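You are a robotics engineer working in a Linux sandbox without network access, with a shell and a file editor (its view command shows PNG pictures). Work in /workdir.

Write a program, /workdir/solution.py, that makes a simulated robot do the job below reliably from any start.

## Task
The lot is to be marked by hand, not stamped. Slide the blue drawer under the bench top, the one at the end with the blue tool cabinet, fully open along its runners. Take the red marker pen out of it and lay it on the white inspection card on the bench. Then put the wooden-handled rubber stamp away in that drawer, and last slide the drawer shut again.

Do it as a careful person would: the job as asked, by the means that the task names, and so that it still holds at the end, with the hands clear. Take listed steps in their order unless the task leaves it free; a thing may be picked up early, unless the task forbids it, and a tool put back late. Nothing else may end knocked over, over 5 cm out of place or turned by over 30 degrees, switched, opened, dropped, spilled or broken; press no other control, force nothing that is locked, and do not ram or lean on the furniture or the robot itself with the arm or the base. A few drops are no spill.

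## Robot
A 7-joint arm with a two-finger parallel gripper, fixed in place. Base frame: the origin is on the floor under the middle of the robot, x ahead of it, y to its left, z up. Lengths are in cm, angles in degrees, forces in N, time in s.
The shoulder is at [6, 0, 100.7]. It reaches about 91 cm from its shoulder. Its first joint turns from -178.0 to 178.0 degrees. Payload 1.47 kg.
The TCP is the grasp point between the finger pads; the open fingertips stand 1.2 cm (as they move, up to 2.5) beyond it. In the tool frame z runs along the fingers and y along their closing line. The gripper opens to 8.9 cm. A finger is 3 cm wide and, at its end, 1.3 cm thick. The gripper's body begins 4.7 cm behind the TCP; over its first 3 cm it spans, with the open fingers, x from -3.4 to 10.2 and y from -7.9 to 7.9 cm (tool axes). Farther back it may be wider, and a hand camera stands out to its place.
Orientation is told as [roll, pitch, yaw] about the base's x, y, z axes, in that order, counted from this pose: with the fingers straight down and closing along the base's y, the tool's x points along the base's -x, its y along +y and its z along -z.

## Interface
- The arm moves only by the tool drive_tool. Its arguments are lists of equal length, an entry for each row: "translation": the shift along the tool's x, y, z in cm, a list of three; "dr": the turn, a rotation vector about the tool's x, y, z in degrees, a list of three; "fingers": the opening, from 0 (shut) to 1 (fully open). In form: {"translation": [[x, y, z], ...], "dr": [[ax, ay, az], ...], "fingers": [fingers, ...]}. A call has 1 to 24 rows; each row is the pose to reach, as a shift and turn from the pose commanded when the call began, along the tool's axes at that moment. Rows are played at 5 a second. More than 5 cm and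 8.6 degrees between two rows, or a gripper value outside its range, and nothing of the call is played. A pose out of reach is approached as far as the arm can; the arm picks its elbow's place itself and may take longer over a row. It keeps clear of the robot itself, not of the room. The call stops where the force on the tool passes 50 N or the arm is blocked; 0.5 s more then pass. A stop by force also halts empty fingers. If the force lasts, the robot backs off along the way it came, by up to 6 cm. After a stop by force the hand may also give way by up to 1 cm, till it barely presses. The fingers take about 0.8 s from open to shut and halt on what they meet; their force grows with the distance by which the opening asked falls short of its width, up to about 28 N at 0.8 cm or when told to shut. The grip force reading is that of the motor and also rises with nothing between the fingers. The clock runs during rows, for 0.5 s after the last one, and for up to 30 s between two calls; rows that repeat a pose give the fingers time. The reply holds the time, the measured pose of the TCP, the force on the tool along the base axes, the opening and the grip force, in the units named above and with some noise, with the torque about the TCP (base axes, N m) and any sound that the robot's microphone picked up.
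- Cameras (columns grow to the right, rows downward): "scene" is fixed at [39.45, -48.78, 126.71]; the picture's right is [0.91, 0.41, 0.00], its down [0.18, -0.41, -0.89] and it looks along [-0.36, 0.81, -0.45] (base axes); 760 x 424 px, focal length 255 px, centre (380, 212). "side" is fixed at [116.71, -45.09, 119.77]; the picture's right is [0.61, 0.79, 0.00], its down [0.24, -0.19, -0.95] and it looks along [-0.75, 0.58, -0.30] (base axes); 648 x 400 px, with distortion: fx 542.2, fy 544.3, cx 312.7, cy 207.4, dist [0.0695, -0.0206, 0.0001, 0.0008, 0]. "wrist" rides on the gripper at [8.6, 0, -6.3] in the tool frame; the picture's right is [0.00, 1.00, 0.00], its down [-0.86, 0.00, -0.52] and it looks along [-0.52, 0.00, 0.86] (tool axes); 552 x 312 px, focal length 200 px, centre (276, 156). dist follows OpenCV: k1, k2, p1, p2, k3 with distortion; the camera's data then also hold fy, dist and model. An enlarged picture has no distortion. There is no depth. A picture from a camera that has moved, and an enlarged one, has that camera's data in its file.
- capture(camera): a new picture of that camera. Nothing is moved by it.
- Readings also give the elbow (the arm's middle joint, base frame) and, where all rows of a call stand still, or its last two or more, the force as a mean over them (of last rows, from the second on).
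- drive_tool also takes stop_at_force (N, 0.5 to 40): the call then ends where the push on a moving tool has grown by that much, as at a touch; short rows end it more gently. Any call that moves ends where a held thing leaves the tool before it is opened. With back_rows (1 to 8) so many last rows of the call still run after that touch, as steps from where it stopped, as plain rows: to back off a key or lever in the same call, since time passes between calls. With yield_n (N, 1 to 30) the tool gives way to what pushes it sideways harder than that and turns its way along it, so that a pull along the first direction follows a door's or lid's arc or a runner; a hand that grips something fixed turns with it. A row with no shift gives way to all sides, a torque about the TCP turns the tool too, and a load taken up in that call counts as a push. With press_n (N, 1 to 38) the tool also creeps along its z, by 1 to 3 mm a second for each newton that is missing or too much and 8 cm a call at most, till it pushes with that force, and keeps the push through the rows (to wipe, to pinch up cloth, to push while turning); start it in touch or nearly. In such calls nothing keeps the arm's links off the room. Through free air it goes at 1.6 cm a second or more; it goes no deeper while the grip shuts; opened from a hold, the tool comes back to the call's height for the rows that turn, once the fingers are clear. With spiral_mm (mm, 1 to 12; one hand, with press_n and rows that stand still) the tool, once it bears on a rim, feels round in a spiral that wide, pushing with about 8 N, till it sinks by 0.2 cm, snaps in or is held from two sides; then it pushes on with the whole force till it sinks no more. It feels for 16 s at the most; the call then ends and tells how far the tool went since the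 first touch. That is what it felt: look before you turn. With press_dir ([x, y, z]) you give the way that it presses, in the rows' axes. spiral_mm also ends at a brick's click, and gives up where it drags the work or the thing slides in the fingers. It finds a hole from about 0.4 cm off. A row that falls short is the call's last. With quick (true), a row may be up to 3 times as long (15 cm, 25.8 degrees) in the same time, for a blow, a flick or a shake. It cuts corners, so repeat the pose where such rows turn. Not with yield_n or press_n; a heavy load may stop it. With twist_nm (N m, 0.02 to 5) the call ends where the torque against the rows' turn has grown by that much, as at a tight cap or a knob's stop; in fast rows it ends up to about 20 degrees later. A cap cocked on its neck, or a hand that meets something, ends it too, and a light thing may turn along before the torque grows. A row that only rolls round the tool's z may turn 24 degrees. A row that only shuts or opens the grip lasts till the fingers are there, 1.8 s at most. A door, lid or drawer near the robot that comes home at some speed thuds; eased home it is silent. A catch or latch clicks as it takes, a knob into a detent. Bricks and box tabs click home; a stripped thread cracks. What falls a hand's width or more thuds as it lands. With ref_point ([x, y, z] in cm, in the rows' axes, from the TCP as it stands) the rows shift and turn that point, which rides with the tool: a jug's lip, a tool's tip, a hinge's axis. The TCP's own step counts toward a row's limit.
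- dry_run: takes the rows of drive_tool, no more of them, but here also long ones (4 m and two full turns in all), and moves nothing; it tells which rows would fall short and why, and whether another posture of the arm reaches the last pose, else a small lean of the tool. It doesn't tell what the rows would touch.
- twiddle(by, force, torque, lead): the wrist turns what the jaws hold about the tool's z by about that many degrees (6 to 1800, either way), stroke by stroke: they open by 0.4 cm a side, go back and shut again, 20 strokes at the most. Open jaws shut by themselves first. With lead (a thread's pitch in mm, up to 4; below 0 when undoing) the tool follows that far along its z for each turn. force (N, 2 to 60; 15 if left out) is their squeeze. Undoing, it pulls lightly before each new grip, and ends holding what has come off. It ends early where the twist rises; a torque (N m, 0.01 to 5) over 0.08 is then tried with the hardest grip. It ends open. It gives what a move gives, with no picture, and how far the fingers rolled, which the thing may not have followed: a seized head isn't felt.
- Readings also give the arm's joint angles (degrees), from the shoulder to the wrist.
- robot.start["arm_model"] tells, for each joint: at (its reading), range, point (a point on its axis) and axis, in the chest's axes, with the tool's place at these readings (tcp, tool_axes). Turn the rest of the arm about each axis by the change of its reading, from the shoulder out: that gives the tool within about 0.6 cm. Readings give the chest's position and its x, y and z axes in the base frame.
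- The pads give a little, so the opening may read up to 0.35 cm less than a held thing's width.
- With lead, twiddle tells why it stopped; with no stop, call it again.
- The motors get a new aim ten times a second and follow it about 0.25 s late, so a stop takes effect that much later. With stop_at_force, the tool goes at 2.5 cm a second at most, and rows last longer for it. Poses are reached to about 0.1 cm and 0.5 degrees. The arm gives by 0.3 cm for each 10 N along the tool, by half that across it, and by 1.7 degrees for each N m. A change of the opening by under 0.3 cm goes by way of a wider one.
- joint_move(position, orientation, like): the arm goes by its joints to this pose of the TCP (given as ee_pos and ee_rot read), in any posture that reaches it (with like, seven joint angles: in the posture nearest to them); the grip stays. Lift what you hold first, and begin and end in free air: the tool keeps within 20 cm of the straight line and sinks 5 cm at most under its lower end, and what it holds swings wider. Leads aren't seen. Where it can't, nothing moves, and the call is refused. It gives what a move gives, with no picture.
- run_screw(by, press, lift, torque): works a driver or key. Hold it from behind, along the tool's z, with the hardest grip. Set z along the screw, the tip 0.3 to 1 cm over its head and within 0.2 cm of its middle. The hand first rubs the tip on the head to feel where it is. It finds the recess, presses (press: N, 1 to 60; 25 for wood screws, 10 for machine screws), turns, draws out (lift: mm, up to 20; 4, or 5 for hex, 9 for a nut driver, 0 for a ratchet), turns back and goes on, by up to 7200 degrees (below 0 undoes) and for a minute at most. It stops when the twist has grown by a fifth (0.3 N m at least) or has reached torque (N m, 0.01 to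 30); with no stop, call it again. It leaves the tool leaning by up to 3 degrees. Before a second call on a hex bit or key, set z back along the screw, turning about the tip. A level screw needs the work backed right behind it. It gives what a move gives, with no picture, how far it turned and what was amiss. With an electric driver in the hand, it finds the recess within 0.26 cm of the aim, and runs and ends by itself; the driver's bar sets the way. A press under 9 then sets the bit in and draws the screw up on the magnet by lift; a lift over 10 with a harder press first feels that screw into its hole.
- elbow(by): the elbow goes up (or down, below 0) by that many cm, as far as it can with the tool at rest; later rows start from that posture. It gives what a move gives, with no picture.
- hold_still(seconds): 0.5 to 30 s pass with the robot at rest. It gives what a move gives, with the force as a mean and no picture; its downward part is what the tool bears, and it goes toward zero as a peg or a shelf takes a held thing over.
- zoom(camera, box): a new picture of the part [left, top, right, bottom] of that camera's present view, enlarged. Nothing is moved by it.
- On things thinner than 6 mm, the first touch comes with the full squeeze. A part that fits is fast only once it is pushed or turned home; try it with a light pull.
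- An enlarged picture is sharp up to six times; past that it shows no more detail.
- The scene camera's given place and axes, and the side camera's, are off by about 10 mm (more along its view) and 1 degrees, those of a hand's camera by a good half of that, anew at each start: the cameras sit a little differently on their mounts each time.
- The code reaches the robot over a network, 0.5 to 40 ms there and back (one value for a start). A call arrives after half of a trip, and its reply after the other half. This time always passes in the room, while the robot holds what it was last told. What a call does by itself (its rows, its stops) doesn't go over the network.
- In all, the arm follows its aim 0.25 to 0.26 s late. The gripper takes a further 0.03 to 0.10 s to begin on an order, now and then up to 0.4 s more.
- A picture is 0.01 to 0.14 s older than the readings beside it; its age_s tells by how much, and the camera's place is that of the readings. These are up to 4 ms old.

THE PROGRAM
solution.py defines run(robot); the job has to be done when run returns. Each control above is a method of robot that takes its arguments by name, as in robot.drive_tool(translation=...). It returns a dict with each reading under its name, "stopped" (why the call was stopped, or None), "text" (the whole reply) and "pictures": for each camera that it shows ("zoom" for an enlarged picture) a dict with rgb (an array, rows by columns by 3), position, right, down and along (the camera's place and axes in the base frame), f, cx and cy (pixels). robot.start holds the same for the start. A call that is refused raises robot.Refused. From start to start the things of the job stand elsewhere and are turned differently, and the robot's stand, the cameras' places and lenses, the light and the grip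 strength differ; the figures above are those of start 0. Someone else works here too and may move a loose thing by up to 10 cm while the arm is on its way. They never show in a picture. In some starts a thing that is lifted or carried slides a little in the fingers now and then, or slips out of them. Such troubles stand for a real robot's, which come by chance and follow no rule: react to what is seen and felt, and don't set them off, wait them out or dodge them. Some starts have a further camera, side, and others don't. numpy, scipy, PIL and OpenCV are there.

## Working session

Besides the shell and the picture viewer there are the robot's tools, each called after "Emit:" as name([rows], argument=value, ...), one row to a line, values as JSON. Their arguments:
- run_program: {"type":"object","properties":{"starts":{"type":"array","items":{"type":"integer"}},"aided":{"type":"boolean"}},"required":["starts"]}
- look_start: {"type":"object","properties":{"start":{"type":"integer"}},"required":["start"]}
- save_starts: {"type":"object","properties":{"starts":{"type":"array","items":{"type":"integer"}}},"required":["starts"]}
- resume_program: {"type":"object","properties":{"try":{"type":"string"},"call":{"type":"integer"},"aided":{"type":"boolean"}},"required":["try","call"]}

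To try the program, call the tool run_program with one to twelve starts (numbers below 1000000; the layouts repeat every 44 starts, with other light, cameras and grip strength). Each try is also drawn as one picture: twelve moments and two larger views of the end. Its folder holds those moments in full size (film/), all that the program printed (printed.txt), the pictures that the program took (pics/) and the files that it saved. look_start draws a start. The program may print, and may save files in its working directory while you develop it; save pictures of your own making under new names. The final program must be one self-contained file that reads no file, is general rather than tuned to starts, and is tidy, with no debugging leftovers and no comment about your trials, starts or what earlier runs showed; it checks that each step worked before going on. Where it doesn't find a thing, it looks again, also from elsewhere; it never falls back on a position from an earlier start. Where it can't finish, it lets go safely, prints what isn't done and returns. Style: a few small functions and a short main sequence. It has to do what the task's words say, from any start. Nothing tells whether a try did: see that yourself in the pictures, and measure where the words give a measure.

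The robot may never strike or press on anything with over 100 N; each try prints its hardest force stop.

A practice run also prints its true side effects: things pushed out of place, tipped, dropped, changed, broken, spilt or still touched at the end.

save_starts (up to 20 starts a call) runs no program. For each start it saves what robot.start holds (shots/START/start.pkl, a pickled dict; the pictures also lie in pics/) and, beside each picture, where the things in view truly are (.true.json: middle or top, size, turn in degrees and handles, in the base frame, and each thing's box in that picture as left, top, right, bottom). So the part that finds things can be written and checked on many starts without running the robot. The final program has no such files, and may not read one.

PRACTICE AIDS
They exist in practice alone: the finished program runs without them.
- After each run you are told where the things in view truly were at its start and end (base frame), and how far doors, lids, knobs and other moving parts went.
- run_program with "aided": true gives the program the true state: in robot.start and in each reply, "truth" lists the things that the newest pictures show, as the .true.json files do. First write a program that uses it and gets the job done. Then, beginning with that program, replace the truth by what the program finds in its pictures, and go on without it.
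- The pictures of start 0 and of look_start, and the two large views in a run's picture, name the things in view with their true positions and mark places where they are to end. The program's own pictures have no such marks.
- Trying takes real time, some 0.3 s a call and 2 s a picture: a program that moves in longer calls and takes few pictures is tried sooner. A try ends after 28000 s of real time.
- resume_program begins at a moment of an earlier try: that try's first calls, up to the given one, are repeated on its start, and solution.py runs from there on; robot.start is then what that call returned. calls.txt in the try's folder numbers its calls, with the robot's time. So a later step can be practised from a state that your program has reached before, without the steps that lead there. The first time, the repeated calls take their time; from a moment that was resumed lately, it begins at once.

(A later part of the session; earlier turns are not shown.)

Emit:
run_program(starts=[272,273,274,275,276,277,278,279,280,281])

```text
start 272: the program ran to its end; ended at 205 s after 103 calls; force stops 0; side effects: none; picture: runs/044_start272/film.png
truly, at the start (base frame, cm): right bench drawer middle [57.0, 56.5, 72.6], slid to 0.0 (shut 0.0, open 38.0); inspection card middle [67.5, 50.1, 85.1], turned 168.0 degrees; rubber stamp middle [49.3, 50.1, 88.9], turned 87.0 degrees
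truly, at the end (base frame, cm): right bench drawer middle [57.0, 56.5, 72.6], slid to 0.0 (shut 0.0, open 38.0); marker pen middle [67.6, 50.8, 86.1], turned -131.0 degrees; inspection card middle [67.5, 50.1, 85.1], turned 168.0 degrees; rubber stamp middle [58.3, 58.3, 73.3], turned 155.0 degrees; masking tape middle [69.0, 52.0, 70.6], turned 0.0 degrees; pen middle [50.6, 54.0, 69.9], turned -8.0 degrees
truly, parts that move: right bench drawer slides from 0 (shut) to 380 (open) mm: 0 at the start, 0 to 380 on the way, 0 at the end; parts scale tare button slides from 0 (shut) to 2 (open) mm: -0 at the start, -0 to -0 on the way, -0 at the end
The job is done.

start 273: the program ran to its end; ended at 198 s after 104 calls; force stops 0; side effects: none; picture: runs/044_start273/film.png
truly, at the start (base frame, cm): right bench drawer middle [86.5, 23.0, 72.6], slid to 0.0 (shut 0.0, open 38.0); inspection card middle [80.1, 0.7, 85.1], turned -82.0 degrees; rubber stamp middle [76.0, 46.3, 88.9], turned -139.0 degrees
truly, at the end (base frame, cm): right bench drawer middle [86.5, 23.0, 72.6], slid to 0.0 (shut 0.0, open 38.0); marker pen middle [80.1, 0.8, 86.1], turned 53.0 degrees; inspection card middle [80.1, 0.7, 85.1], turned -82.0 degrees; rubber stamp middle [82.8, 34.7, 73.3], turned -85.0 degrees
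truly, parts that move: right bench drawer slides from 0 (shut) to 380 (open) mm: 0 at the start, 0 to 380 on the way, 0 at the end
The job is done.

start 274: the program ran to its end; ended at 233 s after 123 calls; force stops 0; side effects: none; picture: runs/044_start274/film.png
truly, at the start (base frame, cm): right bench drawer middle [56.5, -67.0, 72.6], slid to 0.0 (shut 0.0, open 38.0); inspection card middle [65.3, -53.3, 85.1], turned -167.0 degrees; rubber stamp middle [62.6, -65.4, 88.9], turned -105.0 degrees; parts scale tare button middle [72.4, -5.5, 86.9], slid to -0.0 (shut 0.0, open 0.2); parts scale middle [81.0, 0.0, 85.9], turned -90.0 degrees
truly, at the end (base frame, cm): right bench drawer middle [56.5, -67.0, 72.6], slid to 0.0 (shut 0.0, open 38.0); marker pen middle [65.5, -53.2, 86.1], turned 163.0 degrees; inspection card middle [65.3, -53.3, 85.1], turned -167.0 degrees; rubber stamp middle [58.4, -65.7, 73.3], turned -102.0 degrees; masking tape middle [52.0, -79.0, 70.6], turned -90.0 degrees
truly, parts that move: right bench drawer slides from 0 (shut) to 380 (open) mm: 0 at the start, 0 to 380 on the way, 0 at the end; parts scale tare button slides from 0 (shut) to 2 (open) mm: -0 at the start, -0 to -0 on the way, -0 at the end
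The job is done.

start 275: the program ran to its end; ended at 184 s after 93 calls; force stops 0; side effects: none; picture: runs/044_start275/film.png
truly, at the start (base frame, cm): right bench drawer middle [61.5, -52.0, 72.6], slid to 0.0 (shut 0.0, open 38.0); inspection card middle [60.0, -60.4, 85.1], turned 38.0 degrees; rubber stamp middle [57.2, -32.3, 88.9], turned -153.0 degrees
truly, at the end (base frame, cm): right bench drawer middle [61.5, -52.0, 72.6], slid to 0.0 (shut 0.0, open 38.0); marker pen middle [59.9, -60.5, 86.1], turned 129.0 degrees; inspection card middle [60.0, -60.4, 85.1], turned 38.0 degrees; rubber stamp middle [60.6, -50.0, 73.3], turned -167.0 degrees; masking tape middle [57.0, -64.0, 70.6], turned -90.0 degrees
truly, parts that move: right bench drawer slides from 0 (shut) to 380 (open) mm: 0 at the start, 0 to 380 on the way, 0 at the end; parts scale tare button slides from 0 (shut) to 2 (open) mm: -0 at the start, -0 to -0 on the way, -0 at the end
The job is done.

start 276: the program ran to its end; ended at 191 s after 101 calls; force stops 0; side effects: none; picture: runs/044_start276/film.png
truly, at the start (base frame, cm): right bench drawer middle [0.4, 80.3, 72.6], slid to 0.0 (shut 0.0, open 38.0); inspection card middle [-2.2, 69.5, 85.1], turned 120.0 degrees; rubber stamp middle [13.0, 75.4, 88.9], turned -55.0 degrees
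truly, at the end (base frame, cm): right bench drawer middle [0.4, 80.3, 72.6], slid to 0.0 (shut 0.0, open 38.0); marker pen middle [-2.2, 69.6, 86.1], turned 122.0 degrees; inspection card middle [-2.2, 69.5, 85.1], turned 120.0 degrees; rubber stamp middle [-9.1, 69.8, 73.3], turned -56.0 degrees; pen middle [0.7, 77.0, 69.9], turned 37.0 degrees
truly, parts that move: right bench drawer slides from 0 (shut) to 380 (open) mm: 0 at the start, 0 to 380 on the way, 0 at the end
The job is done.

start 277: the program ran to its end; ended at 200 s after 99 calls; force stops 0; side effects: none; picture: runs/044_start277/film.png
truly, at the start (base frame, cm): right bench drawer middle [57.0, 56.5, 72.6], slid to 0.0 (shut 0.0, open 38.0); inspection card middle [73.2, 51.0, 85.1], turned 86.0 degrees; rubber stamp middle [23.1, 64.1, 88.9], turned -21.0 degrees
truly, at the end (base frame, cm): right bench drawer middle [57.0, 56.5, 72.6], slid to -0.0 (shut 0.0, open 38.0); marker pen middle [73.7, 50.9, 86.1], turned 42.0 degrees; inspection card middle [73.2, 51.0, 85.1], turned 86.0 degrees; rubber stamp middle [45.7, 53.4, 73.3], turned -4.0 degrees
truly, parts that move: right bench drawer slides from 0 (shut) to 380 (open) mm: 0 at the start, 0 to 380 on the way, -0 at the end; parts scale tare button slides from 0 (shut) to 2 (open) mm: -0 at the start, -0 to -0 on the way, -0 at the end
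The job is done.

start 278: the program ran to its end; ended at 191 s after 99 calls; force stops 0; side effects: none; picture: runs/044_start278/film.png
truly, at the start (base frame, cm): right bench drawer middle [56.5, -57.0, 72.6], slid to 0.0 (shut 0.0, open 38.0); inspection card middle [71.0, -53.6, 85.1], turned -127.0 degrees; rubber stamp middle [72.1, -23.4, 88.9], turned -141.0 degrees
truly, at the end (base frame, cm): right bench drawer middle [56.5, -57.0, 72.6], slid to -0.0 (shut 0.0, open 38.0); marker pen middle [70.8, -53.5, 86.1], turned -67.0 degrees; inspection card middle [71.1, -53.6, 85.1], turned -127.0 degrees; rubber stamp middle [53.2, -55.6, 73.3], turned -144.0 degrees; masking tape middle [52.0, -69.0, 70.6], turned -90.0 degrees; pen middle [58.1, -45.0, 69.9], turned -98.0 degrees
truly, parts that move: right bench drawer slides from 0 (shut) to 380 (open) mm: 0 at the start, 0 to 380 on the way, -0 at the end; parts scale tare button slides from 0 (shut) to 2 (open) mm: -0 at the start, -0 to -0 on the way, -0 at the end; spray degreaser trigger turns from 0 (shut) to 20 (open) degrees: -0 at the start, -0 to -0 on the way, -0 at the end
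The job is done.

start 279: the program ran to its end; ended at 298 s after 161 calls; force stops 0; side effects: none; picture: runs/044_start279/film.png
truly, at the start (base frame, cm): right bench drawer middle [80.3, -0.3, 72.6], slid to 0.0 (shut 0.0, open 38.0); inspection card middle [62.8, -0.8, 85.1], turned -24.0 degrees; rubber stamp middle [85.5, 0.8, 88.9], turned 130.0 degrees
truly, at the end (base frame, cm): right bench drawer middle [80.3, -0.3, 72.6], slid to -0.0 (shut 0.0, open 38.0); marker pen middle [63.2, -1.1, 86.1], turned -24.0 degrees; inspection card middle [62.8, -0.8, 85.1], turned -24.0 degrees; rubber stamp middle [82.5, 0.1, 73.3], turned 124.0 degrees; masking tape middle [85.6, -12.0, 70.6], turned -45.0 degrees; pen middle [75.0, 1.4, 69.9], turned -53.0 degrees
truly, parts that move: right bench drawer slides from 0 (shut) to 380 (open) mm: 0 at the start, 0 to 380 on the way, -0 at the end
The job is done.

start 280: the program ran to its end; ended at 278 s after 147 calls; force stops 0; side effects: none; picture: runs/044_start280/film.png
truly, at the start (base frame, cm): right bench drawer middle [80.3, 6.7, 72.6], slid to 0.0 (shut 0.0, open 38.0); inspection card middle [90.7, -16.5, 85.1], turned 75.0 degrees; rubber stamp middle [46.8, 26.4, 88.9], turned 174.0 degrees
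truly, at the end (base frame, cm): right bench drawer middle [80.3, 6.7, 72.6], slid to 0.0 (shut 0.0, open 38.0); marker pen middle [90.8, -16.7, 86.2], turned -179.0 degrees; inspection card middle [90.7, -16.5, 85.1], turned 75.0 degrees; rubber stamp middle [82.2, 7.3, 73.3], turned 149.0 degrees
truly, parts that move: right bench drawer slides from 0 (shut) to 380 (open) mm: 0 at the start, 0 to 380 on the way, 0 at the end; parts scale tare button slides from 0 (shut) to 2 (open) mm: -0 at the start, -0 to -0 on the way, -0 at the end
The marker slipped out of the fingers; I look for it again.
The job is done.

start 281: the program ran to its end; ended at 194 s after 100 calls; force stops 0; side effects: none; picture: runs/044_start281/film.png
truly, at the start (base frame, cm): right bench drawer middle [91.6, -23.7, 72.6], slid to 0.0 (shut 0.0, open 38.0); inspection card middle [74.5, -32.6, 85.1], turned 44.0 degrees; rubber stamp middle [90.9, -4.6, 88.9], turned 145.0 degrees
truly, at the end (base frame, cm): right bench drawer middle [91.6, -23.7, 72.6], slid to 0.0 (shut 0.0, open 38.0); marker pen middle [74.0, -32.6, 86.1], turned -46.0 degrees; inspection card middle [74.5, -32.6, 85.1], turned 44.0 degrees; rubber stamp middle [92.0, -22.2, 73.3], turned 151.0 degrees; masking tape middle [79.9, -29.0, 70.6], turned -135.0 degrees
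truly, parts that move: right bench drawer slides from 0 (shut) to 380 (open) mm: 0 at the start, 0 to 380 on the way, 0 at the end
The job is done.
```

Emit:
run_program(starts=[282,283,284,285,286,287,288,289,290,291])

```text
start 282: the program ran to its end; ended at 233 s after 117 calls; force stops 0; side effects: none; picture: runs/045_start282/film.png
truly, at the start (base frame, cm): right bench drawer middle [94.4, -0.3, 72.6], slid to 0.0 (shut 0.0, open 38.0); inspection card middle [73.0, 3.9, 85.1], turned 9.0 degrees; rubber stamp middle [86.8, 11.2, 88.9], turned 50.0 degrees
truly, at the end (base frame, cm): right bench drawer middle [94.4, -0.3, 72.6], slid to 0.0 (shut 0.0, open 38.0); marker pen middle [74.4, 4.0, 86.1], turned 10.0 degrees; inspection card middle [73.0, 3.9, 85.1], turned 9.0 degrees; rubber stamp middle [92.6, 0.1, 73.3], turned 55.0 degrees; masking tape middle [99.7, -12.0, 70.6], turned -45.0 degrees; pen middle [82.7, 4.9, 69.9], turned -53.0 degrees
truly, parts that move: right bench drawer slides from 0 (shut) to 380 (open) mm: 0 at the start, 0 to 380 on the way, 0 at the end; parts scale tare button slides from 0 (shut) to 2 (open) mm: -0 at the start, -0 to -0 on the way, -0 at the end
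The job is done.

start 283: the program ran to its end; ended at 190 s after 95 calls; force stops 0; side effects: none; picture: runs/045_start283/film.png
truly, at the start (base frame, cm): right bench drawer middle [61.5, -62.0, 72.6], slid to 0.0 (shut 0.0, open 38.0); inspection card middle [61.0, -60.5, 85.1], turned -171.0 degrees; rubber stamp middle [60.1, -24.5, 88.9], turned -159.0 degrees
truly, at the end (base frame, cm): right bench drawer middle [61.5, -62.0, 72.6], slid to 0.0 (shut 0.0, open 38.0); marker pen middle [61.2, -60.5, 86.1], turned -20.0 degrees; inspection card middle [61.0, -60.5, 85.1], turned -171.0 degrees; rubber stamp middle [60.6, -60.6, 73.3], turned -174.0 degrees; masking tape middle [57.0, -74.0, 70.6], turned -90.0 degrees
truly, parts that move: right bench drawer slides from 0 (shut) to 380 (open) mm: 0 at the start, 0 to 380 on the way, 0 at the end; parts scale tare button slides from 0 (shut) to 2 (open) mm: -0 at the start, -0 to -0 on the way, -0 at the end
The job is done.

start 284: the program ran to its end; ended at 195 s after 93 calls; force stops 0; side effects: none; picture: runs/045_start284/film.png
truly, at the start (base frame, cm): right bench drawer middle [87.3, -0.4, 72.6], slid to 0.0 (shut 0.0, open 38.0); inspection card middle [84.6, -14.0, 85.1], turned 82.0 degrees; rubber stamp middle [95.0, 0.1, 88.9], turned -32.0 degrees
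truly, at the end (base frame, cm): right bench drawer middle [87.3, -0.4, 72.6], slid to 0.0 (shut 0.0, open 38.0); marker pen middle [84.8, -14.4, 86.1], turned 8.0 degrees; inspection card middle [84.6, -14.0, 85.1], turned 82.0 degrees; rubber stamp middle [84.2, -1.6, 73.3], turned -108.0 degrees; masking tape middle [92.6, -12.0, 70.6], turned -45.0 degrees; pen middle [74.8, 8.6, 69.9], turned -53.0 degrees
truly, parts that move: right bench drawer slides from 0 (shut) to 380 (open) mm: 0 at the start, 0 to 380 on the way, 0 at the end
The job is done.

start 285: the program ran to its end; ended at 202 s after 102 calls; force stops 0; side effects: none; picture: runs/045_start285/film.png
truly, at the start (base frame, cm): right bench drawer middle [57.0, 61.5, 72.6], slid to 0.0 (shut 0.0, open 38.0); inspection card middle [43.9, 74.2, 85.1], turned 114.0 degrees; rubber stamp middle [42.9, 49.2, 88.9], turned -34.0 degrees
truly, at the end (base frame, cm): right bench drawer middle [57.0, 61.5, 72.6], slid to -0.0 (shut 0.0, open 38.0); marker pen middle [43.7, 74.2, 86.1], turned -95.0 degrees; inspection card middle [43.9, 74.3, 85.1], turned 114.0 degrees; rubber stamp middle [55.3, 58.2, 73.3], turned -32.0 degrees; masking tape middle [69.0, 57.0, 70.6], turned 0.0 degrees
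truly, parts that move: right bench drawer slides from 0 (shut) to 380 (open) mm: 0 at the start, 0 to 380 on the way, -0 at the end
The job is done.

start 286: the program ran to its end; ended at 194 s after 99 calls; force stops 0; side effects: none; picture: runs/045_start286/film.png
truly, at the start (base frame, cm): right bench drawer middle [80.3, 6.7, 72.6], slid to 0.0 (shut 0.0, open 38.0); inspection card middle [85.8, -2.7, 85.1], turned 66.0 degrees; rubber stamp middle [50.2, 14.9, 88.9], turned -77.0 degrees
truly, at the end (base frame, cm): right bench drawer middle [80.3, 6.7, 72.6], slid to -0.0 (shut 0.0, open 38.0); marker pen middle [86.1, -2.9, 86.1], turned 23.0 degrees; inspection card middle [85.9, -2.7, 85.1], turned 66.0 degrees; rubber stamp middle [82.4, 7.3, 73.3], turned -64.0 degrees; masking tape middle [85.6, -4.9, 70.6], turned -45.0 degrees; pen middle [72.5, 10.9, 69.9], turned -53.0 degrees
truly, parts that move: right bench drawer slides from 0 (shut) to 380 (open) mm: 0 at the start, 0 to 380 on the way, -0 at the end
The job is done.

start 287: the program ran to its end; ended at 186 s after 97 calls; force stops 0; side effects: none; picture: runs/045_start287/film.png
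truly, at the start (base frame, cm): right bench drawer middle [62.0, 61.5, 72.6], slid to 0.0 (shut 0.0, open 38.0); inspection card middle [60.0, 48.6, 85.1], turned 166.0 degrees; rubber stamp middle [47.5, 54.5, 88.9], turned 10.0 degrees
truly, at the end (base frame, cm): right bench drawer middle [62.0, 61.5, 72.6], slid to 0.0 (shut 0.0, open 38.0); marker pen middle [60.3, 47.8, 86.0], turned 16.0 degrees; inspection card middle [60.0, 48.7, 85.1], turned 166.0 degrees; rubber stamp middle [48.1, 63.3, 73.3], turned 6.0 degrees; pen middle [59.7, 59.0, 69.9], turned -8.0 degrees
truly, parts that move: right bench drawer slides from 0 (shut) to 380 (open) mm: 0 at the start, 0 to 380 on the way, 0 at the end
The job is done.

start 288: the program ran to its end; ended at 203 s after 102 calls; force stops 0; side effects: none; picture: runs/045_start288/film.png
truly, at the start (base frame, cm): right bench drawer middle [87.3, 13.8, 72.6], slid to 0.0 (shut 0.0, open 38.0); inspection card middle [92.4, -8.9, 85.1], turned -153.0 degrees; rubber stamp middle [76.0, 28.5, 88.9], turned -29.0 degrees
truly, at the end (base frame, cm): right bench drawer middle [87.3, 13.8, 72.6], slid to 0.0 (shut 0.0, open 38.0); marker pen middle [92.4, -8.9, 86.1], turned 179.0 degrees; inspection card middle [92.4, -9.0, 85.1], turned -153.0 degrees; rubber stamp middle [89.4, 14.1, 73.3], turned -37.0 degrees; masking tape middle [92.6, 2.2, 70.6], turned -45.0 degrees; pen middle [79.0, 22.4, 69.9], turned -53.0 degrees
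truly, parts that move: right bench drawer slides from 0 (shut) to 380 (open) mm: 0 at the start, 0 to 380 on the way, 0 at the end
The job is done.

start 289: the program ran to its end; ended at 225 s after 112 calls; force stops 0; side effects: none; picture: runs/045_start289/film.png
truly, at the start (base frame, cm): right bench drawer middle [57.0, 56.5, 72.6], slid to 0.0 (shut 0.0, open 38.0); inspection card middle [45.5, 43.8, 85.1], turned -50.0 degrees; rubber stamp middle [27.8, 45.5, 88.9], turned -2.0 degrees
truly, at the end (base frame, cm): right bench drawer middle [57.0, 56.5, 72.6], slid to 0.0 (shut 0.0, open 38.0); marker pen middle [45.3, 43.9, 86.1], turned -50.0 degrees; inspection card middle [45.5, 43.8, 85.1], turned -50.0 degrees; rubber stamp middle [45.7, 50.6, 73.3], turned 3.0 degrees; pen middle [45.0, 58.2, 69.9], turned -8.0 degrees
truly, parts that move: right bench drawer slides from 0 (shut) to 380 (open) mm: 0 at the start, 0 to 380 on the way, 0 at the end
The job is done.

start 290: the program ran to its end; ended at 248 s after 133 calls; force stops 0; side effects: none; picture: runs/045_start290/film.png
truly, at the start (base frame, cm): right bench drawer middle [87.3, -7.4, 72.6], slid to 0.0 (shut 0.0, open 38.0); inspection card middle [85.2, 9.4, 85.1], turned 78.0 degrees; rubber stamp middle [61.7, 12.3, 88.9], turned -81.0 degrees
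truly, at the end (base frame, cm): right bench drawer middle [87.3, -7.4, 72.6], slid to -0.0 (shut 0.0, open 38.0); marker pen middle [85.0, 9.0, 86.1], turned 34.0 degrees; inspection card middle [85.2, 9.5, 85.1], turned 78.0 degrees; rubber stamp middle [84.0, -5.2, 73.3], turned -80.0 degrees; pen middle [75.0, -2.7, 69.9], turned -53.0 degrees; masking tape middle [92.6, -19.1, 70.6], turned -45.0 degrees
truly, parts that move: right bench drawer slides from 0 (shut) to 380 (open) mm: 0 at the start, 0 to 380 on the way, -0 at the end
The marker slipped out of the fingers; I look for it again.
The job is done.

start 291: the program ran to its end; ended at 262 s after 131 calls; force stops 0; side effects: none; picture: runs/045_start291/film.png
truly, at the start (base frame, cm): right bench drawer middle [87.3, -0.3, 72.6], slid to 0.0 (shut 0.0, open 38.0); inspection card middle [84.5, 0.4, 85.1], turned -162.0 degrees; rubber stamp middle [90.2, 26.3, 88.9], turned -75.0 degrees
truly, at the end (base frame, cm): right bench drawer middle [87.3, -0.3, 72.6], slid to -0.0 (shut 0.0, open 38.0); marker pen middle [84.8, 0.4, 86.1], turned 20.0 degrees; inspection card middle [84.5, 0.4, 85.1], turned -162.0 degrees; rubber stamp middle [89.4, 0.1, 73.3], turned -47.0 degrees; masking tape middle [92.6, -12.0, 70.6], turned -45.0 degrees; pen middle [78.6, 4.7, 69.9], turned -45.0 degrees
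truly, parts that move: right bench drawer slides from 0 (shut) to 380 (open) mm: 0 at the start, 0 to 380 on the way, -0 at the end; parts scale tare button slides from 0 (shut) to 2 (open) mm: -0 at the start, -0 to -0 on the way, -0 at the end
The job is done.
```

View /workdir/runs/045_start291/film.png

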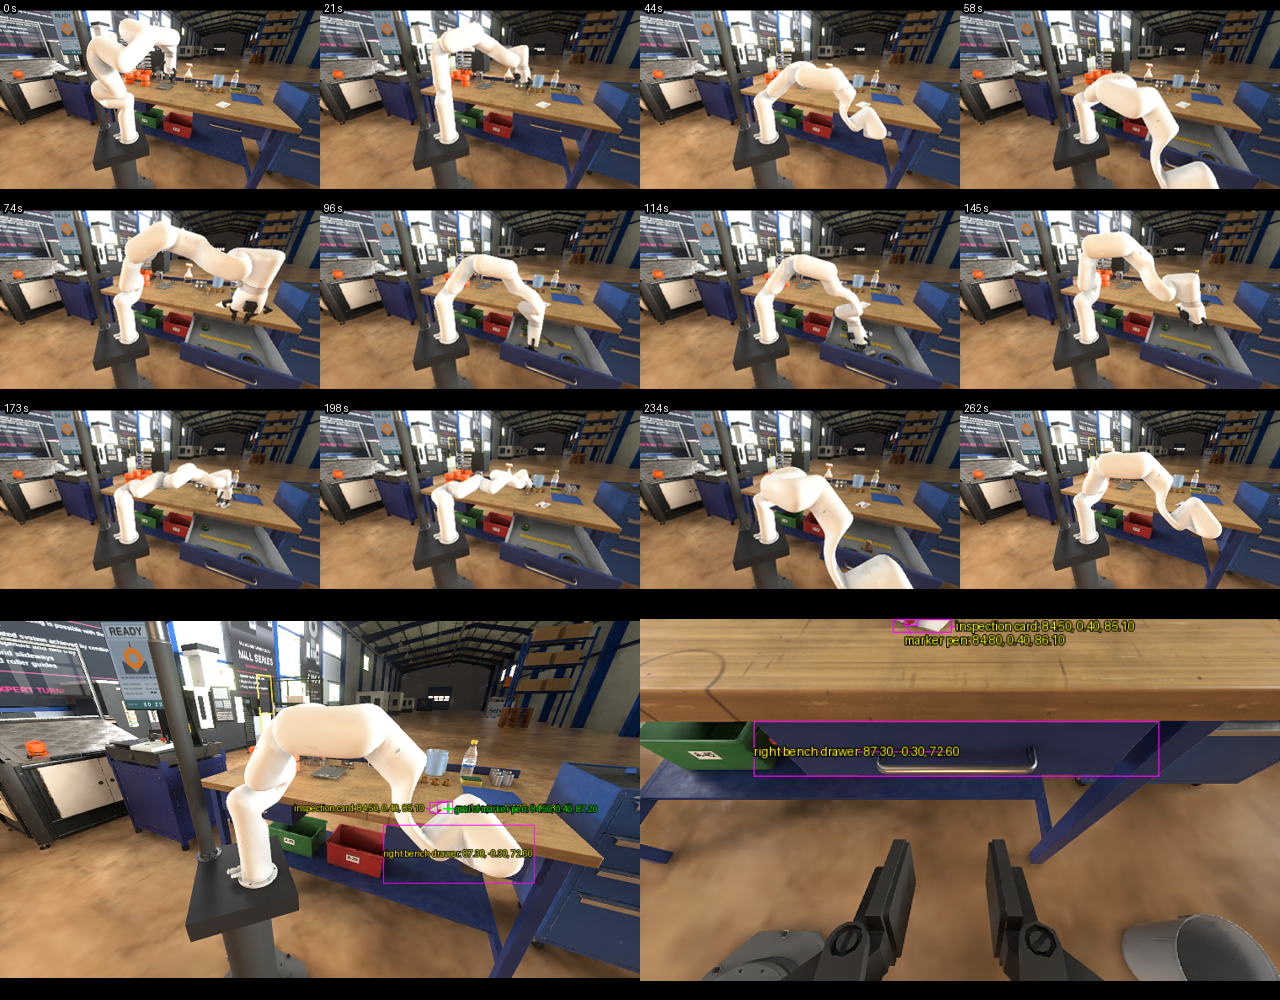

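```bash
cd /workdir && cmp solution.py runs/045_start291/solution.py && cmp solution.py runs/042_start248/solution.py && echo same; grep -c slipped runs/04[2-5]_*/printed.txt | grep -v ':0'; grep -L "The job is done" runs/04[2-5]_*/printed.txt | wc -l; grep -n "truth\|open(\|pickle\|print(" solution.py
```

```text
same
runs/042_start249/printed.txt:2
runs/042_start258/printed.txt:1
runs/044_start280/printed.txt:1
runs/045_start290/printed.txt:1
0
1158:        print(f"The {thing.name} slipped out of the fingers; I look for it again.")
1288:        print("The job is done.")
1291:        print(f"Stopped because {reason}. Not done: {', '.join(to_do)}.")
```

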